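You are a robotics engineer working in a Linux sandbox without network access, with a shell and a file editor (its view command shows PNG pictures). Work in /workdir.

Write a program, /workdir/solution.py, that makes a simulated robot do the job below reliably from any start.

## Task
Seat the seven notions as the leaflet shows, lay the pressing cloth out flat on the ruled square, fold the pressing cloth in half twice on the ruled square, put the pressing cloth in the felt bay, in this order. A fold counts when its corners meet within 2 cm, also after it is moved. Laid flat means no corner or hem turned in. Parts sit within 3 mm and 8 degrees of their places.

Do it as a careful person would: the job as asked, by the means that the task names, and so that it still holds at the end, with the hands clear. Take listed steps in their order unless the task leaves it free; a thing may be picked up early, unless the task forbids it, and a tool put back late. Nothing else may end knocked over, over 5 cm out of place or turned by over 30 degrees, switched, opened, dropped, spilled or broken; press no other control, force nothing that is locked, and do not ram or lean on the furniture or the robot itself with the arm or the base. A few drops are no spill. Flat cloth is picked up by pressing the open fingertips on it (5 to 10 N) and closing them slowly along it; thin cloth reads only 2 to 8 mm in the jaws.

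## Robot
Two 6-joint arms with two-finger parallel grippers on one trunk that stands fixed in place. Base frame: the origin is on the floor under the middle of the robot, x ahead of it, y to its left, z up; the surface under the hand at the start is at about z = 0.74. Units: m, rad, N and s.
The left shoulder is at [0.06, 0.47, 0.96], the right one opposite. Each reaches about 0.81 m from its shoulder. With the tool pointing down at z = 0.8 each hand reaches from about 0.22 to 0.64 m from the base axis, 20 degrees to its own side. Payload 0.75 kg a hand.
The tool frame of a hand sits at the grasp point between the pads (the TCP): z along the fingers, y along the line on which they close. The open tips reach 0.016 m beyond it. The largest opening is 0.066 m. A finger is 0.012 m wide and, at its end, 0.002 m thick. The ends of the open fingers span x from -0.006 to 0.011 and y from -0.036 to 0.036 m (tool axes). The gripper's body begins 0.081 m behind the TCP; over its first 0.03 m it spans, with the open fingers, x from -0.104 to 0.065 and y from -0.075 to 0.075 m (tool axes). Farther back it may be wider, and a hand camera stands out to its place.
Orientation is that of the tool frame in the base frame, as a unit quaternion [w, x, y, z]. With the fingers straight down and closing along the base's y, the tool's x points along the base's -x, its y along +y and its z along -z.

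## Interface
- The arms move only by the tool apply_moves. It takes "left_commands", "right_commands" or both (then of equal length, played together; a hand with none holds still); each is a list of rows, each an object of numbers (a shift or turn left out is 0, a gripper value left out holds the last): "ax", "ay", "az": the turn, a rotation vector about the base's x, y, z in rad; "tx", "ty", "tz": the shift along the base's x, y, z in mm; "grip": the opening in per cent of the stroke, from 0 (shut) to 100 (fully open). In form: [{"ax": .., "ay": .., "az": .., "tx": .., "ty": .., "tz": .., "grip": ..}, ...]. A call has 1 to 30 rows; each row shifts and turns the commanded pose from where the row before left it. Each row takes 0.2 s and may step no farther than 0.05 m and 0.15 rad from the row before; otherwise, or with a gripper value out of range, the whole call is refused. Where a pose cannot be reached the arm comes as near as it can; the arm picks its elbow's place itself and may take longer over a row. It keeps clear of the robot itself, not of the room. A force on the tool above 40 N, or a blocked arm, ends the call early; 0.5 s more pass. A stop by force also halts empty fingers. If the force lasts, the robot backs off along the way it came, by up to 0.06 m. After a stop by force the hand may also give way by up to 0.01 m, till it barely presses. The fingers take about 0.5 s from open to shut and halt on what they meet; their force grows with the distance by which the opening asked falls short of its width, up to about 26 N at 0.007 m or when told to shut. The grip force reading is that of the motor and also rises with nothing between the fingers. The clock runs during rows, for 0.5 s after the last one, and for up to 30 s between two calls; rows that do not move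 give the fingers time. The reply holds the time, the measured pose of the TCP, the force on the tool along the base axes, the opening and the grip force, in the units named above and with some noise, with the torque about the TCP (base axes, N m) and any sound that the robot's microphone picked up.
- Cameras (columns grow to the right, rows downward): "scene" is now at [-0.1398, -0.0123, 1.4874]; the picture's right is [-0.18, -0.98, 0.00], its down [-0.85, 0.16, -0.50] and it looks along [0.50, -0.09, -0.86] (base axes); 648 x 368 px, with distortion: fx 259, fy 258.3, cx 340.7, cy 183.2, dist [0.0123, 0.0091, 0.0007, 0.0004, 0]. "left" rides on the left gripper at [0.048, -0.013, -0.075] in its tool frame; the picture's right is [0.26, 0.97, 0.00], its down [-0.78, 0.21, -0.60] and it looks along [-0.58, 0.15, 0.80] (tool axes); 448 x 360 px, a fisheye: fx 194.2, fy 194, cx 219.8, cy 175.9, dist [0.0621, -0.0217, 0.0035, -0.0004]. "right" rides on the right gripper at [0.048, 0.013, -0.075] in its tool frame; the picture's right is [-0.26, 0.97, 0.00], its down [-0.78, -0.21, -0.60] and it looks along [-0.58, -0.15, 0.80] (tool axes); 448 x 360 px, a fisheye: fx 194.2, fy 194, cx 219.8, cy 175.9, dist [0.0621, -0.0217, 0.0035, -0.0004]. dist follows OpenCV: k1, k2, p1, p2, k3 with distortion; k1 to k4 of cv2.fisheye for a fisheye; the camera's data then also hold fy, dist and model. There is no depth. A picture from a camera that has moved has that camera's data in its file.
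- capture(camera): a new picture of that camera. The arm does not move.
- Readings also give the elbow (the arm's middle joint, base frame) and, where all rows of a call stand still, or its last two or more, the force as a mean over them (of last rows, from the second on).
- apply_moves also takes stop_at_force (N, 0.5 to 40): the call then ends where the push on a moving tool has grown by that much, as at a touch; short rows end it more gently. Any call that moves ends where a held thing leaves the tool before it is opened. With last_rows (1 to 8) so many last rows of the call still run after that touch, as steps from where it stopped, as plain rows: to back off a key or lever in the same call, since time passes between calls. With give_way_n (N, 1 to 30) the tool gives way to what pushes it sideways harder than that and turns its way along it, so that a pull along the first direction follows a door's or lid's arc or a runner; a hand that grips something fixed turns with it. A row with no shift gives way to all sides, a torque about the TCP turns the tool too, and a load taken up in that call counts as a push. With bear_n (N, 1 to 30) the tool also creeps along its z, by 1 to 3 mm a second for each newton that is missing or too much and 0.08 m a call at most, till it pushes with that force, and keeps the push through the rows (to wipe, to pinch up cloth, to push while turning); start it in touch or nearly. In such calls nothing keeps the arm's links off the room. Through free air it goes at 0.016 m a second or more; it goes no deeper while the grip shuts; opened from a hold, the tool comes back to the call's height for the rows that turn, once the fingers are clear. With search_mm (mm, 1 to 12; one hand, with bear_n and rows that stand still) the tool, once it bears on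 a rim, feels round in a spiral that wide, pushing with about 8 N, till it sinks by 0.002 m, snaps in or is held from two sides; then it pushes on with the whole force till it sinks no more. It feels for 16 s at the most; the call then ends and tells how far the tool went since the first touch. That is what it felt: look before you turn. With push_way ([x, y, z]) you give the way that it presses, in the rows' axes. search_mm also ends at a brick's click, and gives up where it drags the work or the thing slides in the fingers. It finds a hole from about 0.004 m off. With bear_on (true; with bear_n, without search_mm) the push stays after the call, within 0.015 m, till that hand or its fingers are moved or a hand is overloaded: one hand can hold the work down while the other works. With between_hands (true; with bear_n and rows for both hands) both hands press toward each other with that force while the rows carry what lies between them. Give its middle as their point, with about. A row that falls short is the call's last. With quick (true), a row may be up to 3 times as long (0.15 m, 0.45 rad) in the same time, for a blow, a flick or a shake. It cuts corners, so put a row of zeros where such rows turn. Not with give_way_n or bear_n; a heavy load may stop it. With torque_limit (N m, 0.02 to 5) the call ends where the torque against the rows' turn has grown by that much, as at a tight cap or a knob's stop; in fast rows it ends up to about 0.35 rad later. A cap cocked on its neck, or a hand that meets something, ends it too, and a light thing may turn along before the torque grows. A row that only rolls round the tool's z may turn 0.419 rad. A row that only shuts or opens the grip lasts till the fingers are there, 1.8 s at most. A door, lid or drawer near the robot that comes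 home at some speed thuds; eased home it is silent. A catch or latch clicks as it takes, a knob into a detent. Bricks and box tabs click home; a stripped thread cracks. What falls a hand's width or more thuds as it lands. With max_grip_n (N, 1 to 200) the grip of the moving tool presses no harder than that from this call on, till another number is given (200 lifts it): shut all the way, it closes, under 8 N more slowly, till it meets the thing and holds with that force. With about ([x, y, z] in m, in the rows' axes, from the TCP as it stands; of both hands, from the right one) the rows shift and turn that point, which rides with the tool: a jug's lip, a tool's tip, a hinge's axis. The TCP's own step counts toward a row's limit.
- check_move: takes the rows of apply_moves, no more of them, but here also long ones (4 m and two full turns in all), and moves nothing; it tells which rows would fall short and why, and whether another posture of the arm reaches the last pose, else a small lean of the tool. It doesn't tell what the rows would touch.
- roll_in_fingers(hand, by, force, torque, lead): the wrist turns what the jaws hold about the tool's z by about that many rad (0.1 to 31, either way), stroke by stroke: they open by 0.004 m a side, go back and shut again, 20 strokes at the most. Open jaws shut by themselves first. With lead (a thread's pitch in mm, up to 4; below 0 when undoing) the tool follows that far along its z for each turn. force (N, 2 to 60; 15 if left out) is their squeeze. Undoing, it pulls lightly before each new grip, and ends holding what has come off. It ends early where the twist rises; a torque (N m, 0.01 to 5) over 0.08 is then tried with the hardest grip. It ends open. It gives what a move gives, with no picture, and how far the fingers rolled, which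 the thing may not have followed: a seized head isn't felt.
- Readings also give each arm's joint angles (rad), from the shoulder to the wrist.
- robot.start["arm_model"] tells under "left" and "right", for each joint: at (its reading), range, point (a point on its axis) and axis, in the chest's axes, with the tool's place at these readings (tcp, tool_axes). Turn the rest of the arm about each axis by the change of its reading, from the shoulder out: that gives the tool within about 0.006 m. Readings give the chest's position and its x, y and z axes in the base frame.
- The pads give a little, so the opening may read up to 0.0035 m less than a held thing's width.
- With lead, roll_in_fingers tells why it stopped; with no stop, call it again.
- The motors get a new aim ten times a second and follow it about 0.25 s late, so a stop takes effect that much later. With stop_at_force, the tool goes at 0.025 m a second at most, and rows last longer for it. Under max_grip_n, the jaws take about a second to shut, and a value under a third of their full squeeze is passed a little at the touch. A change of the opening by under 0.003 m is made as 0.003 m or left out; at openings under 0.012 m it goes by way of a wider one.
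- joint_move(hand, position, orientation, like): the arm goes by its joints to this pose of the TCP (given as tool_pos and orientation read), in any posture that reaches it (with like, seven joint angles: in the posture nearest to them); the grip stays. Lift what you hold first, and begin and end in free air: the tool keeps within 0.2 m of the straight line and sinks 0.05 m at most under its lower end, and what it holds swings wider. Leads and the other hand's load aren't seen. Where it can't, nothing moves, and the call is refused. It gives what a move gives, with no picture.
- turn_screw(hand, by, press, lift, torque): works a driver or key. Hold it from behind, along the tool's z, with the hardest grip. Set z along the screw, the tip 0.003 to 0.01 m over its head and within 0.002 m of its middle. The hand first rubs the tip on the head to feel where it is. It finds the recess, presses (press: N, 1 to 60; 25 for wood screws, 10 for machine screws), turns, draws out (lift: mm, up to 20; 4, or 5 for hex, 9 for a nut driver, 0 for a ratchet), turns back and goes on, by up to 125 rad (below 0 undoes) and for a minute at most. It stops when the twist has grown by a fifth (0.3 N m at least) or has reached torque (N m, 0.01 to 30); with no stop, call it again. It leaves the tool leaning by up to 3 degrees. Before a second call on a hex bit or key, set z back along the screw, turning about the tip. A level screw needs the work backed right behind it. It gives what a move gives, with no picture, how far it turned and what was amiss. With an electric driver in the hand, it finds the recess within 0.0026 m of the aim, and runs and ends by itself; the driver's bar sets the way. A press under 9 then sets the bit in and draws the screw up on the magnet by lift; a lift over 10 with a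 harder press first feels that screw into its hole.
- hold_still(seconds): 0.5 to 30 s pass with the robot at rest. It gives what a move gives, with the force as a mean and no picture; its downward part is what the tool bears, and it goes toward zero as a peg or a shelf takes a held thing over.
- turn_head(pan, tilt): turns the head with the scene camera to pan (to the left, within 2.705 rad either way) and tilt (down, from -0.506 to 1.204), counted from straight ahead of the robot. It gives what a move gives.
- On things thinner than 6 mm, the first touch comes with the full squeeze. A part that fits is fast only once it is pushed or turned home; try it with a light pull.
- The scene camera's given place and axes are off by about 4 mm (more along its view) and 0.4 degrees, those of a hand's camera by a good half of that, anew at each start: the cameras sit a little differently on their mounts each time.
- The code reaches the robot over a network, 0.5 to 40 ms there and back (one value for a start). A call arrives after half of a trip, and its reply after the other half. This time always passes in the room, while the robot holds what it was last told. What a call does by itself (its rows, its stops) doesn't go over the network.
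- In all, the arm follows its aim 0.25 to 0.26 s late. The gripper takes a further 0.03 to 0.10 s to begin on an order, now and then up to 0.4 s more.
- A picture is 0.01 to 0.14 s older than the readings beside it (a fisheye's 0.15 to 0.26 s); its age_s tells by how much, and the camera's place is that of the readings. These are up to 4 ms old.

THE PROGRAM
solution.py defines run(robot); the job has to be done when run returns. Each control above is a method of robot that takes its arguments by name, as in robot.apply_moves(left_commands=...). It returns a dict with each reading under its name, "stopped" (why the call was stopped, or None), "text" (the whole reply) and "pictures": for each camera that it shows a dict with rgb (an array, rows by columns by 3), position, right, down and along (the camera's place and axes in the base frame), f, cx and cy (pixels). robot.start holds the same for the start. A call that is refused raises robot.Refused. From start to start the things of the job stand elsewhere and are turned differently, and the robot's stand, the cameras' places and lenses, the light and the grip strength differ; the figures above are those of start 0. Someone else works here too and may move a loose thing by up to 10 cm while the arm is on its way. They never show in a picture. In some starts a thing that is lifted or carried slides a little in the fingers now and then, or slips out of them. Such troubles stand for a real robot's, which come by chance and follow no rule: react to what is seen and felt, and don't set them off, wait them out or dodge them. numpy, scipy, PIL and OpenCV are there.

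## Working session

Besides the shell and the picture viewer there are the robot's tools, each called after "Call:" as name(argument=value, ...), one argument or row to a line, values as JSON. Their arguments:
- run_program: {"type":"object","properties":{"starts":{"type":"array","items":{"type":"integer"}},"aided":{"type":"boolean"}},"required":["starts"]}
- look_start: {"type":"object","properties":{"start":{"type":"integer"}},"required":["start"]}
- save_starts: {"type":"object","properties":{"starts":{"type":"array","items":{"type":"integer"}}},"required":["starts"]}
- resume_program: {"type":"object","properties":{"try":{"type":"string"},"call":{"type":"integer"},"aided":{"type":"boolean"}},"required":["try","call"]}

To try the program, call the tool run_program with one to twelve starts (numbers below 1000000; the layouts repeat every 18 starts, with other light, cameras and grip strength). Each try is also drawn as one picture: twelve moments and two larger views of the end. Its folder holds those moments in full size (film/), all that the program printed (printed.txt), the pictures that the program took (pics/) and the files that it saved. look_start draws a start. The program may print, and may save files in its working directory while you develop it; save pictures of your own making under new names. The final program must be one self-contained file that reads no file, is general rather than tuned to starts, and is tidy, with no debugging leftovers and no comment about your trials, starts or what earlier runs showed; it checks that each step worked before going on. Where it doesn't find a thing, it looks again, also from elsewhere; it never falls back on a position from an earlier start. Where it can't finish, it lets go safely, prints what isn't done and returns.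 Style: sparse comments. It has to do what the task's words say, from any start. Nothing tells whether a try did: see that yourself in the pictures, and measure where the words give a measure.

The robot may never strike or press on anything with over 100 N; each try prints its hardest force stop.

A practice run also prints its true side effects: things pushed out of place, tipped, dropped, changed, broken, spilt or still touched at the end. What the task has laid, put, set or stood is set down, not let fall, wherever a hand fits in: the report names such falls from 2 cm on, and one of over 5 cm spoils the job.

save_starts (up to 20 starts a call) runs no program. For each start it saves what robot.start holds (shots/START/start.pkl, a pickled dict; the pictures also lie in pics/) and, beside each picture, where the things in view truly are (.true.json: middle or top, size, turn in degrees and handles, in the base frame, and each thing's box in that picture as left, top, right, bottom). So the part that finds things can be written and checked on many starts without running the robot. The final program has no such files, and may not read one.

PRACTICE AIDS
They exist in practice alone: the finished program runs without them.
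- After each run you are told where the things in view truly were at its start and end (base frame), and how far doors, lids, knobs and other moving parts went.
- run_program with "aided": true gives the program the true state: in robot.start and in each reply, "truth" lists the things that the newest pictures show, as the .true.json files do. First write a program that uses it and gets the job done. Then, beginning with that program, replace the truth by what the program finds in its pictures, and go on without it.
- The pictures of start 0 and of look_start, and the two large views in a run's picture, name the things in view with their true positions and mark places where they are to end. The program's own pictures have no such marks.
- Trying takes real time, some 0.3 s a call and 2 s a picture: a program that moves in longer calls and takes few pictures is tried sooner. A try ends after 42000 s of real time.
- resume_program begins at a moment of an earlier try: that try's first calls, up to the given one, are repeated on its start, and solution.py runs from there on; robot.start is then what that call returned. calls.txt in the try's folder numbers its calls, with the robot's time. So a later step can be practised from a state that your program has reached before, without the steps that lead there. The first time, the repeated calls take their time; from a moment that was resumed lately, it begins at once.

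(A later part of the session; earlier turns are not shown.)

```bash
cd /workdir && for s in 38 42 45 46 49 50 51 53; do echo "-- $s"; grep -A1 "== call.* \(f1\|turn\|f2\|stowed\)" runs/167_start$s/log.txt | grep -v "^--" | paste - - | sed 's/, /,/g; s/  */ /g; s/== call//; s/ t [0-9.]*//' | cut -c1-130 | head -8; done; cat runs/170*/printed.txt
```

```text
-- 38
 649 f1	 [[-1,142,8],[-1,140,1],[8,-154,1],[8,-156,1]] top 13 [2,7]
 659 turn	 [[142,-34,8],[141,-34,1],[-155,-36,1],[-156,-36,1]] top 12 [1,7]
 712 f2	 [[125,-24,2],[124,-23,1],[122,-20,12],[124,-22,12]] top 21 [11]
 738 f2	 [[125,-24,1],[123,-22,1],[126,-24,13],[127,-28,11]] top 20 [12]
 783 f2	 [[132,26,2],[121,41,1],[132,6,1],[137,17,1]] top 18 [36]
 810 stowed	 [[131,-377,11],[117,-371,9],[125,-384,9],[133,-389,14]] top 46 [24]
-- 42
 638 f1	 [[14,138,7],[13,132,1],[10,-163,1],[13,-158,1]] top 13 [5,8]
 649 turn	 [[175,-23,7],[170,-22,1],[-128,-36,1],[-122,-39,1]] top 13 [6,7]
 701 f2	 [[155,-33,1],[152,-29,1],[155,-19,17],[160,-21,12]] top 19 [21]
 725 f2	 [[158,-35,1],[154,-31,1],[161,-26,16],[164,-24,8]] top 18 [17]
 771 f2	 [[171,16,1],[160,25,1],[178,8,16],[179,18,16]] top 20 [28]
 798 stowed	 [[142,-369,9],[114,-376,9],[145,-387,9],[151,-371,25]] top 58 [40]
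-- 45
 615 f1	 [[18,143,12],[15,141,1],[10,-155,1],[12,-155,1]] top 12 [2,11]
 627 turn	 [[168,-31,13],[167,-27,1],[-130,-32,1],[-129,-34,1]] top 13 [2,12]
 681 f2	 [[151,-27,8],[148,-24,1],[150,-15,10],[147,-36,7]] top 25 [21]
 708 f2	 [[151,-28,5],[147,-24,1],[151,-30,7],[147,-38,6]] top 20 [14]
 735 stowed	 [[136,-385,13],[131,-379,9],[133,-399,18],[129,-393,9]] top 38 [22]
-- 46
 601 f1	 [[17,143,2],[13,142,1],[19,-155,1],[20,-155,1]] top 12 [1,4]
 611 turn	 [[171,-33,3],[172,-28,1],[-126,-36,1],[-127,-37,1]] top 12 [1,5]
 662 f2	 [[160,-28,1],[159,-23,1],[158,-27,10],[160,-28,10]] top 20 [10]
 687 f2	 [[161,-31,1],[160,-25,1],[164,-37,7],[163,-34,5]] top 20 [14]
 713 f2	 [[165,-38,1],[163,-32,1],[168,-48,8],[168,-44,7]] top 19 [18]
 739 f2	 [[166,-37,1],[163,-31,1],[163,-44,7],[169,-46,8]] top 18 [17]
 739 stowed	 [[166,-37,1],[163,-31,1],[163,-44,7],[169,-46,8]] top 18 [17]
-- 49
 608 f1	 [[19,139,3],[15,138,1],[15,-159,1],[15,-155,3]] top 12 [4,4]
 620 turn	 [[160,-42,3],[162,-35,1],[-136,-33,1],[-132,-33,3]] top 12 [4,7]
 675 f2	 [[150,-34,1],[148,-30,1],[140,-28,7],[136,-36,5]] top 20 [14]
 699 f2	 [[153,-37,1],[149,-33,1],[146,-32,11],[142,-39,6]] top 21 [13]
 726 stowed	 [[122,-56,1],[121,-215,32],[135,-389,9],[119,-196,1]] top 53 [36]
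-- 50
 737 f1	 [[13,-160,1],[10,-150,4],[9,141,10],[6,140,7]] top 15 [4,10]
 752 turn	 [[-144,-44,1],[-135,-41,3],[155,2,9],[153,4,6]] top 16 [4,9]
 806 f2	 [[138,-9,17],[145,0,9],[131,-2,2],[131,0,1]] top 22 [19]
 831 f2	 [[149,-15,8],[150,-3,6],[135,-5,1],[134,-2,1]] top 20 [21]
 859 stowed	 [[142,-399,9],[146,-382,9],[129,-382,9],[130,-378,9]] top 39 [24]
-- 51
 608 f1	 [[17,138,9],[11,129,1],[4,-169,1],[7,-162,3]] top 14 [7,13]
 620 turn	 [[173,-33,9],[165,-26,1],[-133,-33,1],[-125,-36,3]] top 13 [8,13]
 672 f2	 [[156,-33,7],[146,-27,1],[154,-15,7],[151,-37,7]] top 26 [22]
 695 f2	 [[160,-31,1],[150,-26,1],[163,-26,6],[159,-40,4]] top 22 [16]
 721 stowed	 [[141,-384,11],[124,-375,9],[141,-392,19],[139,-390,9]] top 55 [26]
-- 53
 645 f1	 [[7,148,10],[3,156,1],[12,-140,1],[10,-145,3]] top 12 [5,12]
 657 turn	 [[150,-31,10],[160,-25,1],[-137,-37,1],[-142,-35,2]] top 12 [5,14]
 705 f2	 [[133,-29,10],[143,-24,1],[-154,-23,1],[-162,-19,1]] top 19 [8,14]
 759 f2	 [[132,-25,4],[140,-21,1],[145,-19,7],[147,-17,7]] top 27 [17]
 784 f2	 [[135,-28,2],[142,-23,1],[151,-24,7],[151,-23,6]] top 24 [17]
 813 stowed	 [[126,-378,8],[123,-197,33],[137,-398,9],[139,-392,12]] top 50 [22]
4 f2 [[2,-3,3],[-4,1,1],[-4,5,10],[6,-3,12]] gap 16 w 16.1 open 0.27
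hem [46.  4.  6.]
force [5.1 4.3 0. ]
22 shut [[36,-24,-15],[30,-22,-16],[36,-23,-1],[46,-27,-8]] gap 18 w 3.4 open 0.26
28 up [[35,-29,-16],[12,-24,-40],[40,-23,-4],[44,-32,-5]] gap 48 w 3.4 open 0.11
32 low [[33,-24,-20],[1,-1,-41],[41,-17,-9],[43,-28,-13]] gap 57 w 3.4 open 0.24
36 down [[35,-17,-10],[9,-12,-11],[43,-15,-1],[47,-24,-6]] gap 40 w 3.7 open 0.25
38 open [[34,-17,-2],[15,-13,-4],[40,-21,10],[53,-22,10]] gap 41 w 45.0 open 0.27
45 laid [[-2,2,3],[-20,5,1],[4,-2,15],[18,-4,15]] gap 41 w 45.0 open 0.28
```

```bash
cd /workdir && cat x.sh common.py | head -70; cat runs/170*/log.txt | head -20; cat > tr2.py <<'E'
from dev import *
ims=[]
for r in sys.argv[1].split(','):
    for v in views(r):
        if v.fisheye and re.search(sys.argv[2],v.tag): ims.append(label(cv2.resize(upright(v)[40:330,74:374],None,fx=float(sys.argv[4]),fy=float(sys.argv[4]),interpolation=cv2.INTER_CUBIC),r+' '+v.tag))
show('a',montage(ims,int(sys.argv[3]),1.0))
E
python3 tr2.py 170 held 4 1.0
```

```text
#!/bin/bash
cd /workdir; cat common.py $1 > e.py; python3 build.py e.py $2
BRIEF2=[]
import sys
_scene=Rig.scene; _lom=look_on_mat
def _tag(): 
    f=sys._getframe(2)
    f=f.f_back if f.f_code.co_name=='close_map' else f
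    return f.f_code.co_name+'<'+f.f_back.f_code.co_name
def _s(rig):
    v=_scene(rig); keep('scene '+_tag(),v); return v
Rig.scene=_s
def look_on_mat(rig,arm):
    v=_lom(rig,arm); keep(arm.name[0].upper()+' '+_tag(),v,sure=v.sure); return v
def DEV(tag,cams=''):
    keep(tag,_scene(RIG)); t=SPY.truth.get('pressing cloth')
    for a in RIG.arms:
        if a.name[0] in cams: keep(a.name[0].upper()+' '+tag,RIG.look(a))
    if t: print(SPY.n,tag,(1e3*(np.array(t['own_corners'])-SPY.truth['ruled square']['top'])).round().astype(int).tolist(),t['lies_open'],t['top_z'],[a.width for a in RIG.arms])
def resume(robot):
    rig=Rig(robot); k=min(STATES_AT,key=lambda c:abs(c-robot.start['clock'])); restore(rig,STATES_AT[k]); print('state at',k,robot.start['clock']); BRIEF2.append(f"dt {robot.start['clock']-k:.1f}"); _scene(rig)
    return rig,rig.left,rig.right
def begin(robot):
    rig=Rig(robot); L,R=rig.arms
    rig.park(L,R); calibrate_scene(rig); calibrate_arm(rig,R); rig.park(R); calibrate_arm(rig,L); mark(rig,'calibrated')
    return rig,L,R
real_run=run
def run(robot): devrun(robot,body)
_pinch=pinch; PICS=False
def pinch(rig,poses,*a,**k):
    r=_pinch(rig,poses,*a,**k)
    for arm,pose in poses.items():
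        y,l=yaw_and_lean(pose.R)
        print(SPY.n,'pinch',arm.name,(1e3*rig.mat.local(pose([0,0,TIP]))).round(),'yaw',round(np.degrees(y)),'lean',round(np.degrees(length(l))),'drift',(1e3*(arm.pose.p-pose.p)).round(),'w',arm.width,r)
        if PICS: keep(arm.name[0].upper()+' pinched',rig.look(arm))
    return r
def tip_pose(arm,p,yaw=None,margin=0.0):
    lean=arm.lean_to_reach(p+UP*TIP,REACH-margin)
    R=tool_axes(arm.outward(p) if yaw is None else yaw,lean)
    return Pose(p-R@[0.001,0,TIP]+UP*0.005*np.sin(length(lean)),R)
def put(rig,arm,pose,load,width=0.0):
    rig.move({arm:[arm.pose.shifted(UP*np.clip(0.82-arm.pose.p[2],0,1)),pose.shifted(UP*0.06),pose.shifted(UP*0.025)]},0.03,{arm:width})
    rig.settle({arm:pose.shifted(UP*0.025)},0.002,3)
    rig.play({arm:[pose.shifted(UP*z) for z in (0.018,0.01,0.004,0.001,0,0)]},loads=np.array([0,0,0,0,0.5,1])*load)
def closeup(rig,arm,p,tag):
    pose=arm.over(at_height(p,0.82)-0.02*heading(arm.outward(p)))
    rig.go(arm,[arm.pose.shifted(UP*np.clip(0.82-arm.pose.p[2],0,1)),pose],width=OPENING,within=0.01); v=look_on_mat(rig,arm); LOG[-1]['tag']=tag; LOG[-1]['spot']=p
    t=SPY.truth['pressing cloth']; C=(1e3*(np.array(t['own_corners'])-SPY.truth['ruled square']['top'])).round().astype(int)
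    print(SPY.n,tag,C[np.argmin(length(C-1e3*rig.mat.local(p)))].tolist(),t['lies_open'])
def wipe(rig,arm,a,b,load,width=0.0,yaw=None):
    put(rig,arm,tip_pose(arm,a,yaw),load,width)
    n=int(length(b-a)/0.006)
    ok=rig.play({arm:[tip_pose(arm,p,yaw) for p in np.linspace(a,b,n)]},loads=load)
    rig.move({arm:arm.pose.shifted(UP*0.05)},0.02)
def flick(rig,arm,a,out,yaw,load=4):
    put(rig,arm,tip_pose(arm,a,yaw),load,0.014)
    w=np.linspace(0.014,0.066,12)
    rig.play({arm:[tip_pose(arm,a+out*(x-0.014)/2,yaw) for x in w]},{arm:w},loads=load)
    rig.move({arm:arm.pose.shifted(UP*0.05)},0.02)
def own(rig,i=None):
    C=np.array(SPY.truth['pressing cloth']['own_corners'])-SPY.truth['ruled square']['top']+rig.mat.p
    return C if i is None else C[i]
def sides(rig):
    C=own(rig); return (1e3*length((C-np.roll(C,-1,0))[:,:2])).round().tolist()
WATCH=set()
def watch(name,cams=''):
    f=globals()[name]
    def g(*a,**k):
        r=f(*a,**k); DEV('mid '+name,cams)
        print('      tips',[(1e3*RIG.mat.local(tip_of(x))).round().astype(int).tolist() for x in RIG.arms]); return r
state at 1048.1 1048.1
   [call 17 stop] stopped in row 7 (right hand): the force on the tool changed by as much as was asked; the commanded pose now lies on the row's line, as far along as the tool got []
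   [call 18 stop] stopped in row 1 (right hand): the force on the tool changed by as much as was asked; the commanded pose now lies on the row's line, as far along as the tool got ['right hand out of reach, approached as far as the arm can: row 1 (row 1: joint 2 at its end (1 is at the shoulder); short by 0.004 m and 0.017 rad)']
   [call 19 stop] stopped in row 2 (right hand): the force on the tool changed by as much as was asked; the commanded pose now lies on the row's line, as far along as the tool got ['right hand out of reach, approached as far as the arm can: row 1 (row 1: joint 2 at its end (1 is at the shoulder); short by 0.009 m and 0.035 rad)']
   [call 20 stop] stopped in row 1 (right hand): the force on the tool changed by as much as was asked; the commanded pose now lies on the row's line, as far along as the tool got []
   [call 25 stop] None ['right hand out of reach, approached as far as the arm can: row 13 (row 13: the arm is stretched; short by 0.011 m and 0.017 rad)']
== call 30 t 1082.7 over
```

View /workdir/view/a.png

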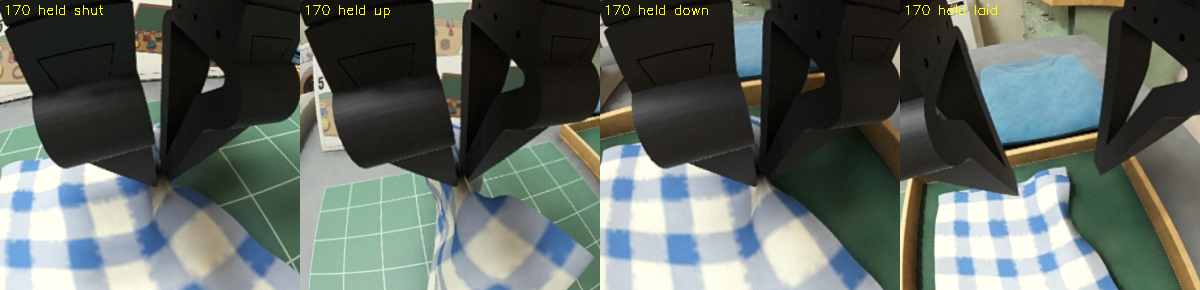

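```bash
cd /workdir && grep -l "BAY" e[0-9]*.py; for f in $(grep -l "BAY" e[0-9]*.py | grep -v e78); do echo "## $f"; head -c 1300 $f; done; grep -n "def take_folded" -A16 bak_src_143/h_fold.py | cut -c1-170
```

```text
e78.py
272:def take_folded(rig, cloth):
273-    """Pinches up all four layers of the loose side, near their corners."""
274-    arm, corners = rig.right, cloth.sheet()
275-    ahead = unit(corners[2].p - corners[1].p)
276-    inward = np.cross(UP, ahead)
277-    hem = look_down(rig, corners[1].p + 0.09 * ahead, ahead).hem_near(corners[1].p + 0.095 * ahead, inward)
278-    if hem is None:
279-        return False
280-    pinch_edge(rig, {arm: (hem, inward, bearing(ahead))}, 0.061, 0.0, 0.25, 8.0, FOUR_LAYERS)
281-    rig.grip({arm: 0.0})
282-    route = [arm.pose.shifted(UP * 0.03), arm.pose.shifted(UP * 0.19 + 0.02 * inward - 0.03 * ahead)]
283-    return 0.004 < arm.width < 0.012 and rig.move({arm: route}, 0.012) and arm.width > 0.004
284-
285-
286-def lay_in_bay(rig):
287-    def at(y, z):
288-        R = tool_axes(bearing(rig.tray.R[:, 0]), [0.1, 0])
```

```bash
cd /workdir && python3 - <<'E'
s=open('src/h_fold.py').read()
s=s.replace('''def take_folded(rig, cloth):''','''def draw_near(rig, cloth):
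    """Slides the folded cloth under the right hand's open fingers to where that hand works upright."""
    arm, corners = rig.right, cloth.sheet()
    start = at_height(0.6 * corners[0].p + 0.4 * corners[2].p, TABLE + 0.002)
    end = rig.mat([max(0.35 - rig.mat.p[0], -0.085), rig.cloth_y + 0.03, 0.002])
    lean = next((lean for lean in np.arange(0.1, 0.7, 0.05) if arm.reaches(touching(start, arm.outward(start), lean), REACH - 0.01)), 0.7)
    path = [touching(start + (end - start) * t, arm.outward(start), lean) for t in np.linspace(0, 1, 24)]
    hover(rig, {arm: path[0]})
    done = press(rig, {arm: path[0]}, {arm: OPENING}) and rig.play({arm: path}, loads=6.0)
    lift(rig, arm)
    return done


def take_folded(rig, cloth):''')
open('src/h_fold.py','w').write(s)
E
cat > e79.py <<'E'
def rel(tag,o=None):
    keep('state '+tag,_scene(RIG)); T=1e3*own(RIG); M=T.mean(0)*[1,1,0]+UP*1e3*(TABLE+(o or 0)) if o is not None else 1e3*tip_of(RIG.right)
    BRIEF.append(f"{SPY.n} {tag} {str((T-M).round().astype(int).tolist()).replace(' ','')} gap {int(max(length(a-b) for a,b in itertools.combinations(T,2)))} w {1e3*RIG.right.width:.1f} top {1e3*(SPY.truth['pressing cloth']['top_z']-TABLE):.0f}")
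K=dict(side=0.03,bite=0.061,th=0.003,load=8,lean=0.0,z=0.004,open=0.045,back=0.0,dx=0.0,near=0,pl=0.0); K.update(Q)
def body(robot):
    rig,L,R=resume(robot); cloth=survey(rig)
    if not lies_as(cloth,QUARTER): cloth=reshape(rig,cloth,second_fold,TURNED_STRIP,QUARTER); mark(rig,'f2')
    if K['near']: rel('f2',0); draw_near(rig,cloth); cloth=survey(rig); mark(rig,'near'); rel('near',0)
    c=cloth.sheet(); ahead=unit(c[2].p-c[1].p); left=np.cross(UP,ahead)
    hem=loose_corner(rig,c[2].p,-ahead,0.004)-K['side']*ahead
    ok=pinch_edge(rig,{R:(hem,left,bearing(ahead))},K['bite'],0.0,K['pl'],K['load'],K['th']); BRIEF.append(f'{ok} force {R.force}')
    rig.grip({R:0.0}); rel('shut'); keep('held shut',rig.look(R))
    rig.move({R:[R.pose.shifted(UP*0.03),R.pose.shifted(UP*0.19+0.02*left-0.03*ahead)]},0.012); keep('held up',rig.look(R)); rel('up')
    def at(t,z,back=0):
        Rr=tool_axes(0.0,[0.1,-K['lean']*t]); return Pose(rig.tray(BAY+[0.085-K['side']-K['dx']*(1-t)-0.5*back,0.1-0.128*t+back,z])-Rr@[0,0,TIP],Rr)
    rig.move({R:[at(0,0.2),at(0,0.15)]},0.018); rig.pause(1.0); mark(rig,'over')
    rig.move({R:[at(t,z) for t,z in ((0.3,0.118),(0.5,0.098),(0.7,0.065),(0.9,0.035))]},0.01); rel('low')
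    rig.move({R:at(1,K['z'],K['back'])},0.006); keep('held down',rig.look(R)); rel('down')
    rig.let_go([R],K['open'],5); rig.move({R:[R.pose.shifted(-0.05*R.pose.R[:,2]),R.pose.shifted(UP*0.09)]},0.012); keep('held laid',rig.look(R),spot=rig.tray(BAY)); survey(rig); rel('laid',0.008)
E
./p.sh e79.py 168 'Q=dict(near=1)'
```

```text
(no output)
```

Call:
resume_program(
  try="168_start11",
  call=664,
  aided=true,
)

```text
start 11: the program ran to its end; ended at 1126 s after 53 calls; force stops 0; side effects: none; picture: runs/171_start11/film.png
truly, at the start (base frame, m): blue cotton reel middle [0.467, 0.17, 0.764], turned -87.0 degrees; red cotton reel middle [0.444, 0.344, 0.764], turned 172.0 degrees; black cotton reel middle [0.424, 0.225, 0.764], turned -81.0 degrees; tailors thimble middle [0.491, 0.253, 0.755], turned -68.0 degrees; round tape measure middle [0.346, 0.37, 0.755], turned 33.0 degrees; little pincushion middle [0.398, 0.175, 0.763], turned 92.0 degrees; chalk pen middle [0.521, 0.198, 0.772], turned 148.0 degrees; pressing cloth middle [0.62, 0.341, 0.756], its own corners [[0.573, 0.446, 0.741], [0.56, 0.3, 0.74], [0.678, 0.287, 0.741], [0.689, 0.436, 0.741]], 30% lying open; ruled square top [0.5, -0.08, 0.74], turned -90.0 degrees; felt bay top [0.575, -0.415, 0.748], turned -90.0 degrees; pink notions tray middle [0.412, 0.264, 0.746], turned -87.0 degrees
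truly, at the end (base frame, m): blue cotton reel middle [0.418, -0.325, 0.768], turned -159.0 degrees; red cotton reel middle [0.417, -0.385, 0.768], turned 36.0 degrees; black cotton reel middle [0.418, -0.445, 0.768], turned -145.0 degrees; tailors thimble middle [0.417, -0.506, 0.759], turned 178.0 degrees; round tape measure middle [0.359, -0.335, 0.759], turned -92.0 degrees; little pincushion middle [0.358, -0.42, 0.767], turned 28.0 degrees; chalk pen middle [0.358, -0.5, 0.78], turned 57.0 degrees; pressing cloth middle [0.603, -0.372, 0.761], its own corners [[0.641, -0.469, 0.749], [0.583, -0.295, 0.791], [0.637, -0.471, 0.757], [0.64, -0.473, 0.754]], 23% lying open; ruled square top [0.5, -0.08, 0.74], turned -90.0 degrees; felt bay top [0.571, -0.415, 0.748], turned -90.0 degrees; wooden fitting tray middle [0.506, -0.415, 0.758], turned -90.0 degrees; pink notions tray middle [0.412, 0.264, 0.746], turned -87.0 degrees
4 f2 [[2,-3,3],[-4,1,1],[-4,5,10],[6,-3,12]] gap 16 w 16.1 top 17
17 near [[3,-2,3],[-4,0,1],[-6,5,9],[6,-2,12]] gap 15 w 66.0 top 17
True force [ -7.6 -10.5  12.2]
31 shut [[21,-3,3],[14,-3,0],[23,-8,20],[26,-12,6]] gap 22 w 8.4 top 31
37 up [[23,-2,3],[34,-68,-187],[22,-6,19],[24,-12,5]] gap 215 w 7.4 top 216
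41 low [[23,-4,9],[-37,144,-1],[19,-6,25],[23,-13,11]] gap 168 w 7.4 top 80
45 down [[24,-4,7],[-43,146,39],[20,-7,25],[24,-13,12]] gap 174 w 7.4 top 52
53 laid [[16,-42,1],[-42,132,43],[12,-44,9],[15,-46,6]] gap 190 w 45.3 top 51
```

```bash
cd /workdir && grep stop runs/171*/log.txt | cut -c1-150; python3 tr2.py 171 'held|pinch_edge' 5 0.9
```

```text
   [call 28 stop] stopped in row 6 (right hand): the force on the tool changed by as much as was asked; the commanded pose now lies on the row's line,
```

View /workdir/view/a.png

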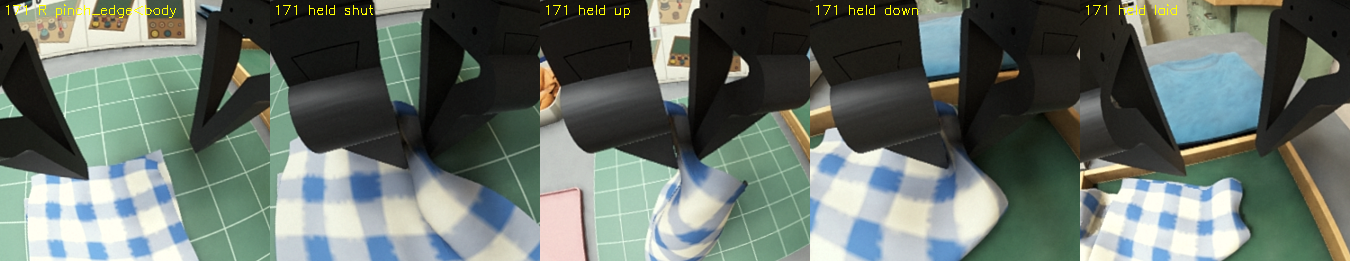

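```bash
cd /workdir && grep -n "def outermost" -A14 src/d_cloth_sight.py; grep -n "^BAY\|^TRAY\|^MAT\|^WALL" src/*.py; cat > e80.py <<'E'
def rel(tag,o=None):
    keep('state '+tag,_scene(RIG)); T=1e3*own(RIG); M=T.mean(0)*[1,1,0]+UP*1e3*(TABLE+(o or 0)) if o is not None else 1e3*tip_of(RIG.right)
    BRIEF.append(f"{SPY.n} {tag} {str((T-M).round().astype(int).tolist()).replace(' ','')} gap {int(max(length(a-b) for a,b in itertools.combinations(T,2)))} w {1e3*RIG.right.width:.1f} top {1e3*(SPY.truth['pressing cloth']['top_z']-TABLE):.0f}")
K=dict(arch=0.024,bite=0.059,th=0.002,load=5,lean=0.8,z=0.008,back=0.0,near=0,fe=0.017,depth=0.024,off=0.018); K.update(Q)
def body(robot):
    rig,L,R=resume(robot); cloth=survey(rig)
    if not lies_as(cloth,QUARTER): cloth=reshape(rig,cloth,second_fold,TURNED_STRIP,QUARTER); mark(rig,'f2')
    if K['near']: rel('f2',0); draw_near(rig,cloth); cloth=survey(rig); mark(rig,'near'); rel('near',0)
    c=cloth.sheet(); ahead=unit(c[2].p-c[1].p); left=np.cross(UP,ahead); page=Page(rig,ahead)
    tip=loose_corner(rig,c[2].p,-ahead,0.004)
    pinch_edge(rig,{R:(tip+K['off']*left,-ahead,bearing(left))},K['bite'],K['arch'],0.2,K['load'],K['th'])
    rig.move({R:R.pose.shifted(UP*0.004)},0.004); rig.let_go([R],K['arch']+0.02,2); lift(rig,R); tip=tip-0.014*ahead
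    def at(depth,z,width=OPENING): return page.leaning(R,tip-K['fe']*ahead+depth*left+UP*z,np.interp(width,[0.01,OPENING],[0.82,1.08]),width)
    hover(rig,{R:at(-0.02,0)}); seen=close_map(rig,R).outermost(tip,unit(-2*ahead+left),0.04); LOG[-1]['tag']='held arch'; rel('arch',0)
    tip=at_height(seen-0.003*left,TABLE); BRIEF.append(f'tip {(1e3*(own(rig).mean(0)-tip)).round()}')
    rig.move({R:at(-0.016,0.009)},0.02); rig.settle({R:at(-0.01,0.0035)},0.001); keep('held entry',rig.look(R))
    for depth,z in Page.ENTRY[:-1]+[(K['depth'],0.0035)]: rig.move({R:at(depth,z)},0.003)
    widths=np.linspace(OPENING,0,15)[1:]
    rig.play({R:[at(depth,z+(OPENING-w)*0.1,w) for w in widths]},{R:widths})
    rig.grip({R:0.0}); rel('shut'); keep('held shut',rig.look(R))
    rig.move({R:[R.pose.shifted(UP*0.03),R.pose.shifted(UP*0.19+0.04*left-0.03*ahead)]},0.012); rel('up')
    def at(t,z,back=0,w=0): return page.leaning(R,rig.tray(BAY+[0.05,0.1-0.125*t+back,z]),K['lean'],w)
    page.ahead=rig.tray.R[:,0]; page.inward[R]=rig.tray.R[:,1]
    rig.move({R:[at(0,0.22),at(0,0.18)]},0.018); rig.pause(1.0); mark(rig,'over')
    rig.move({R:[at(t,z) for t,z in ((0.15,0.15),(0.3,0.125),(0.5,0.1),(0.7,0.065),(0.9,0.035))]},0.01)
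    rig.move({R:at(1,K['z'],K['back'])},0.006); keep('held down',rig.look(R)); rel('down')
    widths=np.linspace(0,0.016,4)[1:]; rig.play({R:[at(1,K['z'],K['back'],w) for w in widths]},{R:widths}); rig.let_go([R],0.016,1)
    rig.move({R:[R.pose.shifted(UP*0.012-0.025*rig.tray.R[:,1]),R.pose.shifted(UP*0.08-0.06*rig.tray.R[:,1])]},0.008); keep('held laid',rig.look(R),spot=rig.tray(BAY)); survey(rig); rel('laid',0.008)
E
./p.sh e80.py 171 'Q=dict()'
```

```text
130:    def outermost(self, p, inward, within):
131-        near = self.plan.points[self.mask & (length(self.plan.points - p) < within)]
132-        return near[near @ inward < (near @ inward).min() + 0.0015].mean(0) if len(near) > 50 else None
133-
134-    def hem_near(self, p, inward, within=0.02):
135-        """The point of the outline that lies inward or outward of p."""
136-        u, v = ((self.rim - p) @ np.c_[np.cross(UP, inward), inward]).T
137-        near = (np.abs(u) < within) & (np.abs(v) < 0.03)
138-        return at_height(p + inward * np.median(v[near]), TABLE) if near.sum() > 10 else None
139-
140-    def shift_since(self, earlier, p):
141-        """How far the cloth that lay round p on the earlier map has moved."""
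142-        centre = self.plan.index(p)
143-        patch, field = (np.dstack([cv2.getRectSubPix(np.float32(layer * cloth.mask), (size, size), tuple(map(float, centre)))
144-                                   for layer in (cloth.cover, cloth.blue)]) for cloth, size in ((earlier, 55), (self, 99)))
src/c_mat.py:1:MAT = np.array([0.36, 0.38])
src/c_mat.py:2:MAT_COLOUR = np.array([0.81, 1.0, 0.89])
src/c_mat.py:3:MAT_LINES = joined([segment(*(np.array([[t, -0.5, 0], [t, 0.5, 0]])[:, order] * np.r_[MAT, 1]), 32)
src/e_tray_sight.py:70:TRAY_MARKS = [((-0.088, y), Turned((19, 0), (19, 0.2))) for y in (0.09, 0.03, -0.03)] + [
src/e_tray_sight.py:73:TRAY_EDGE = np.array([[-0.052, 0.125, 0], [-0.18, 0.125, 0], [-0.18, -0.125, 0], [-0.052, -0.125, 0]])
src/e_tray_sight.py:74:TRAY_LINES = joined([segment(a, b, 20) for a, b in zip(TRAY_EDGE, TRAY_EDGE[1:])] + [circle([-0.147, -0.085, 0.022], 0.0088, 20)])
src/e_tray_sight.py:75:BAY = np.array([0.065, 0.0, 0.0])
src/e_tray_sight.py:76:BAY_SIZE = np.array([0.216, 0.236])
```

Call:
resume_program(
  try="171_start11",
  call=680,
  aided=true,
)

```text
start 11: the program ran to its end; ended at 1152 s after 56 calls; force stops 0; side effects: none; picture: runs/172_start11/film.png
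truly, at the start (base frame, m): blue cotton reel middle [0.467, 0.17, 0.764], turned -87.0 degrees; red cotton reel middle [0.444, 0.344, 0.764], turned 172.0 degrees; black cotton reel middle [0.424, 0.225, 0.764], turned -81.0 degrees; tailors thimble middle [0.491, 0.253, 0.755], turned -68.0 degrees; round tape measure middle [0.346, 0.37, 0.755], turned 33.0 degrees; little pincushion middle [0.398, 0.175, 0.763], turned 92.0 degrees; chalk pen middle [0.521, 0.198, 0.772], turned 148.0 degrees; pressing cloth middle [0.62, 0.341, 0.756], its own corners [[0.573, 0.446, 0.741], [0.56, 0.3, 0.74], [0.678, 0.287, 0.741], [0.689, 0.436, 0.741]], 30% lying open; ruled square top [0.5, -0.08, 0.74], turned -90.0 degrees; felt bay top [0.575, -0.415, 0.748], turned -90.0 degrees; pink notions tray middle [0.412, 0.264, 0.746], turned -87.0 degrees
truly, at the end (base frame, m): blue cotton reel middle [0.418, -0.325, 0.768], turned -159.0 degrees; red cotton reel middle [0.417, -0.385, 0.768], turned 36.0 degrees; black cotton reel middle [0.418, -0.445, 0.768], turned -145.0 degrees; tailors thimble middle [0.417, -0.506, 0.759], turned 178.0 degrees; round tape measure middle [0.359, -0.335, 0.759], turned -92.0 degrees; little pincushion middle [0.358, -0.42, 0.767], turned 28.0 degrees; chalk pen middle [0.358, -0.5, 0.78], turned 57.0 degrees; pressing cloth middle [0.597, -0.368, 0.762], its own corners [[0.625, -0.439, 0.751], [0.574, -0.28, 0.752], [0.614, -0.478, 0.771], [0.618, -0.484, 0.769]], 23% lying open; ruled square top [0.5, -0.08, 0.74], turned -90.0 degrees; felt bay top [0.571, -0.415, 0.748], turned -90.0 degrees; wooden fitting tray middle [0.506, -0.415, 0.758], turned -90.0 degrees; pink notions tray middle [0.412, 0.264, 0.746], turned -87.0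 degrees
22 arch [[-1,0,9],[-8,1,1],[-2,0,18],[9,-2,21]] gap 26 w 65.7 top 22
tip [-15.  -6.  12.]
36 shut [[4,-2,0],[-2,-35,-10],[0,-31,28],[5,-35,31]] gap 45 w 2.5 top 42
40 up [[3,0,0],[25,-79,-195],[-2,-29,27],[3,-34,31]] gap 231 w 2.5 top 227
47 down [[4,-1,3],[-48,158,-6],[-2,-29,31],[-1,-36,33]] gap 203 w 2.5 top 54
56 laid [[17,-19,3],[-34,140,4],[6,-58,23],[10,-64,21]] gap 209 w 16.1 top 54
```

```bash
cd /workdir && grep "stop\|state" runs/172*/log.txt | cut -c1-150; python3 tr2.py 172 'held' 5 0.9
```

```text
state at 1073.4 1073.4
```

View /workdir/view/a.png

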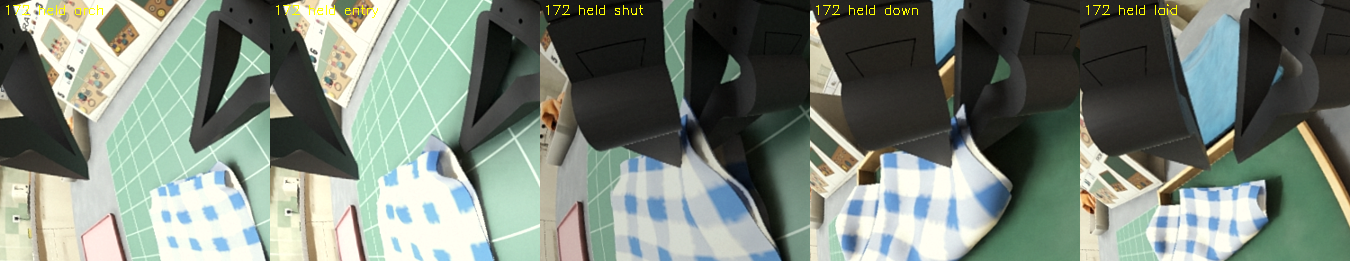

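```bash
cd /workdir && cat > t_reach.py <<'E'
from dev import *
S=shot(11); R=Arm('right',S); print(R.limits.T.round(2))
def leaning(tip,b,lean,side):
    Rm=tool_axes(b+side*np.pi/2,lean*heading(b)[:2]); return Pose(np.array(tip)-Rm@[0,0,TIP],Rm)
for mat in ((0.5,-0.08),(0.4,-0.08),(0.4,-0.18)):
  for side in (-1,1):
    for b0 in (0,0.5):
        P=np.array([mat[0]+0.15,mat[1]-0.03,TABLE]); G=P+[-0.135,0.07,0.004]
        way=[R.over([0.33,-0.5,1.02],0.0),leaning(G+UP*0.08,b0,1.0,side),leaning(G,b0,1.0,side)]+[leaning(P+turn(UP*a)@(G-P)+UP*0.05,b0+a,0.8,side) for a in (0.5,1,1.57)]+[leaning(P+[-0.075,-0.36,0.02],b0+1.57,0.5,side)]
        q=R.q; out=[]
        for a,b in zip([R.pose]+way,way):
            for t in np.linspace(0,1,10): q=R.solve(R.between(a,b,t),q)
            out.append(q)
        print(mat,side,b0,out[2].round(1),out[5].round(1),out[6].round(1),round(clearance(way[2],0.066,[PLATFORM]),3))
E
python3 t_reach.py
```

```text
[[-3.05 -1.82  0.03 -3.05 -1.83 -3.05]
 [ 3.05  1.22  3.11  3.05  2.2   3.05]]
(0.5, -0.08) -1 0 [ 1.   1.   1.3 -1.4  0.8  3.7] [ 0.1  0.9  1.2 -5.4  1.1  5.9] [-0.2  0.9  1.2 -5.8  1.2  5.8] 0.115
(0.5, -0.08) -1 0.5 [ 0.9  0.9  1.6 -2.4  0.4  4.2] [ 0.2  1.3  0.4 -5.5  1.7  6. ] [-0.2  1.1  0.8 -5.9  1.5  5.6] 0.113
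(0.5, -0.08) 1 0 [ 1.   1.   1.3 -1.4  0.8  0.5] [ 0.1  0.9  1.3 -5.4  1.1  2.8] [-0.2  0.9  1.3 -5.7  1.2  9. ] 0.115
(0.5, -0.08) 1 0.5 [ 0.9  0.9  1.6 -2.3  0.4  1. ] [ 0.1  1.2  0.5 -5.5  1.7  9. ] [-0.2  1.   0.9 -5.9  1.5  8.7] 0.123
(0.4, -0.08) -1 0 [ 1.2  0.9  1.6 -1.5  0.9  3.9] [ 0.2  0.6  1.8 -5.2  0.9  5.7] [-0.2  0.6  1.8 -5.7  1.   5.6] 0.017
(0.4, -0.08) -1 0.5 [ 1.   0.8  1.9 -2.3  0.6  4.3] [ 0.2  0.8  1.4 -5.5  1.3  5.6] [-0.2  0.7  1.5 -5.9  1.2  5.4] 0.015
(0.4, -0.08) 1 0 [ 1.2  0.9  1.5 -1.4  0.9  0.7] [ 0.2  0.6  1.8 -5.2  0.9  2.5] [-0.2  0.6  1.8 -5.7  1.   8.8] 0.017
(0.4, -0.08) 1 0.5 [ 1.1  0.8  1.9 -2.3  0.6  1.1] [ 0.2  0.8  1.4 -5.5  1.3  8.8] [-0.2  0.7  1.6 -5.9  1.2  8.5] 0.025
(0.4, -0.18) -1 0 [ 1.1  0.8  2.  -1.8  0.9  4.2] [-0.1  0.6  1.8 -5.3  1.1  5.6] [-0.5  0.7  1.6 -5.8  1.1  5.5] 0.017
(0.4, -0.18) -1 0.5 [ 0.9  0.7  2.2  0.5 -0.8  1.4] [-0.   0.8  1.4 -2.5 -1.4  2.3] [-0.4  0.8  1.4 -2.8 -1.4  2.1] 0.015
(0.4, -0.18) 1 0 [ 1.1  0.8  1.9 -1.7  0.9  1.1] [-0.1  0.6  1.8 -5.3  1.1  2.4] [-0.5  0.7  1.6 -5.8  1.1  8.7] 0.017
(0.4, -0.18) 1 0.5 [ 0.9  0.7  2.2 -2.6  0.8  1.4] [-0.   0.8  1.4 -5.6  1.4  8.6] [-0.4  0.8  1.4 -6.   1.4  8.4] 0.025
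```

```bash
cd /workdir && python3 - <<'E'
import re
s=open('src/h_fold.py').read()
a=s.index('def draw_near'); b=s.index('def take_folded')
s=s[:a]+'''def turn_folded(rig, cloth):
    """Draws the folded cloth near under the right hand's open fingers and turns its fold toward the bay."""
    arm, corners = rig.right, cloth.sheet()
    start = at_height(np.mean([corner.p for corner in corners], 0), TABLE + 0.002)
    end = rig.mat([min(0.425 - rig.mat.p[0], 0.02), rig.cloth_y + 0.035, 0.002])
    yaw, angle = arm.outward(start), wrap(bearing(rig.mat.R[:, 1]) - bearing(lengthwise(corners)))
    lean = next((lean for lean in np.arange(0, 0.7, 0.05) if arm.reaches(touching(start, yaw, lean), REACH - 0.01)), 0.7)
    path = [touching(start + (end - start) * t, yaw, lean * (1 - t)) for t in np.linspace(0, 1, 20)]
    path += [touching(end, yaw + angle * t, 0) for t in np.linspace(0, 1, 21)[1:]]
    hover(rig, {arm: path[0]})
    done = press(rig, {arm: path[0]}, {arm: OPENING}) and rig.play({arm: path}, loads=6.0)
    lift(rig, arm)
    return done


'''+s[b:]
open('src/h_fold.py','w').write(s)
E
cat > e81.py <<'E'
def rel(tag,o=None):
    keep('state '+tag,_scene(RIG)); T=1e3*own(RIG); M=T.mean(0)*[1,1,0]+UP*1e3*(TABLE+(o or 0))
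    BRIEF.append(f"{SPY.n} {tag} {str((T-M).round().astype(int).tolist()).replace(' ','')} gap {int(max(length(a-b) for a,b in itertools.combinations(T,2)))} w {1e3*RIG.right.width:.1f} top {1e3*(SPY.truth['pressing cloth']['top_z']-TABLE):.0f}")
K=dict(lean=0.5,z=0.008,turn=0,depth=0.02,along=0.5,high=0.05); K.update(Q)
def body(robot):
    rig,L,R=resume(robot); cloth=survey(rig)
    if not lies_as(cloth,QUARTER): cloth=reshape(rig,cloth,second_fold,TURNED_STRIP,QUARTER); mark(rig,'f2')
    if K['turn']: rel('f2'); turn_folded(rig,cloth); cloth=survey(rig); mark(rig,'near'); rel('near')
    c=cloth.sheet(); ahead=unit(c[2].p-c[1].p); left=np.cross(UP,ahead); page=Page(rig,ahead); BRIEF.append(f'yaw {np.degrees(bearing(ahead)):.0f}')
    tip=at_height(c[1].p+(c[2].p-c[1].p)*K['along'],TABLE)
    def at(depth,z,width=OPENING): return page.leaning(R,tip+depth*left+UP*z,np.interp(width,[0.01,OPENING],[0.82,1.08]),width)
    hover(rig,{R:at(-0.02,0)}); tip=close_map(rig,R,0.006).hem_near(tip,left); LOG[-1]['tag']='held look'
    rig.move({R:at(-0.016,0.009)},0.02); rig.settle({R:at(-0.01,0.002)},0.001); keep('held entry',rig.look(R))
    for depth,z in [(0.006,0.002),(0.012,0.002),(K['depth'],0.003)]: rig.move({R:at(depth,z)},0.003)
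    widths=np.linspace(OPENING,0,15)[1:]
    rig.play({R:[at(depth,z+(OPENING-w)*0.1,w) for w in widths]},{R:widths})
    rig.grip({R:0.0}); rel('shut'); keep('held shut',rig.look(R))
    def at(y,z,w=0,x=0): return page.leaning(R,rig.tray(BAY+[x+0.15*(K['along']-0.5),y,z]),np.interp(y,[-0.05,0.1],[K['lean'],0.82]),w)
    page.ahead=rig.tray.R[:,0]; page.inward[R]=rig.tray.R[:,1]
    rig.move({R:[R.pose.shifted(UP*0.025-0.01*left),at(0.18,K['high'],0,0.01),at(0.08,K['high'])]},0.01); rel('wall')
    rig.move({R:[at(0.0,K['high']),at(-0.04,0.035),at(-0.065,K['z'])]},0.008); keep('held down',rig.look(R)); rel('down',0.008)
    widths=np.linspace(0,0.016,4)[1:]; rig.play({R:[at(-0.065,K['z'],w) for w in widths]},{R:widths}); rig.let_go([R],0.016,1)
    rig.move({R:[R.pose.shifted(UP*0.015-0.018*rig.tray.R[:,1]),R.pose.shifted(UP*0.08-0.06*rig.tray.R[:,1])]},0.008); keep('held laid',rig.look(R),spot=rig.tray(BAY)); survey(rig); rel('laid',0.008)
E
cat > tr2.py <<'E'
from dev import *
ims=[]; S=float(sys.argv[4])
for r in sys.argv[1].split(','):
    for v in views(r):
        if re.search(sys.argv[2],v.tag):
            im=cv2.resize(upright(v)[40:330,79:369],None,fx=S,fy=S,interpolation=cv2.INTER_CUBIC) if v.fisheye else zoom(v,tpos(v,'pressing cloth'),0.15,round(290*S))[0]
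            ims.append(label(im,r+' '+v.tag))
show('a',montage(ims,int(sys.argv[3]),1.0))
E
./p.sh e81.py 168 'Q=dict(turn=1)'
```

```text
(no output)
```

Call:
resume_program(
  try="168_start11",
  call=664,
  aided=true,
)

```text
start 11: the program ran to its end; ended at 1081 s after 18 calls; force stops 0; side effects: none; picture: runs/173_start11/film.png
truly, at the start (base frame, m): blue cotton reel middle [0.467, 0.17, 0.764], turned -87.0 degrees; red cotton reel middle [0.444, 0.344, 0.764], turned 172.0 degrees; black cotton reel middle [0.424, 0.225, 0.764], turned -81.0 degrees; tailors thimble middle [0.491, 0.253, 0.755], turned -68.0 degrees; round tape measure middle [0.346, 0.37, 0.755], turned 33.0 degrees; little pincushion middle [0.398, 0.175, 0.763], turned 92.0 degrees; chalk pen middle [0.521, 0.198, 0.772], turned 148.0 degrees; pressing cloth middle [0.62, 0.341, 0.756], its own corners [[0.573, 0.446, 0.741], [0.56, 0.3, 0.74], [0.678, 0.287, 0.741], [0.689, 0.436, 0.741]], 30% lying open; ruled square top [0.5, -0.08, 0.74], turned -90.0 degrees; felt bay top [0.575, -0.415, 0.748], turned -90.0 degrees; pink notions tray middle [0.412, 0.264, 0.746], turned -87.0 degrees
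truly, at the end (base frame, m): blue cotton reel middle [0.418, -0.325, 0.768], turned -159.0 degrees; red cotton reel middle [0.417, -0.385, 0.768], turned 36.0 degrees; black cotton reel middle [0.418, -0.445, 0.768], turned -145.0 degrees; tailors thimble middle [0.417, -0.506, 0.759], turned 178.0 degrees; round tape measure middle [0.359, -0.335, 0.759], turned -92.0 degrees; little pincushion middle [0.358, -0.42, 0.767], turned 28.0 degrees; chalk pen middle [0.358, -0.5, 0.78], turned 57.0 degrees; pressing cloth middle [0.413, -0.044, 0.744], its own corners [[0.505, -0.002, 0.743], [0.499, -0.007, 0.741], [0.494, -0.007, 0.749], [0.506, 0.001, 0.751]], 28% lying open; ruled square top [0.5, -0.08, 0.74], turned -90.0 degrees; felt bay top [0.571, -0.415, 0.748], turned -90.0 degrees; wooden fitting tray middle [0.506, -0.415, 0.758], turned -90.0 degrees; pink notions tray middle [0.412, 0.264, 0.746], turned -87.0 degrees; leaflet middle [0.834, -0.084, 0.873], turned -99.0 degrees
4 f2 [[2,-3,3],[-4,1,1],[-4,5,10],[6,-3,12]] gap 16 w 16.1 top 17
15 near [[4,2,3],[-2,-3,1],[-7,-3,9],[5,5,11]] gap 14 w 66.0 top 17
yaw -18
Traceback (most recent call last):
  File "solution.py", line 2445, in devrun
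    try: body(SPY)
         ~~~~^^^^^
  File "solution.py", line 2592, in body
    rig.move({R:at(-0.016,0.009)},0.02); rig.settle({R:at(-0.01,0.002)},0.001); keep('held entry',rig.look(R))
                ~~^^^^^^^^^^^^^^
  File "solution.py", line 2590, in at
    def at(depth,z,width=OPENING): return page.leaning(R,tip+depth*left+UP*z,np.interp(width,[0.01,OPENING],[0.82,1.08]),width)
                                                         ~~~^~~~~~~~~~~
TypeError: unsupported operand type(s) for +: 'NoneType' and 'float'
```

```bash
cd /workdir && grep "stop\|state" runs/173*/log.txt | cut -c1-150; python3 tr2.py 173 'held|state (near|wall|laid)' 4 0.8
```

```text
state at 1048.1 1048.1
```

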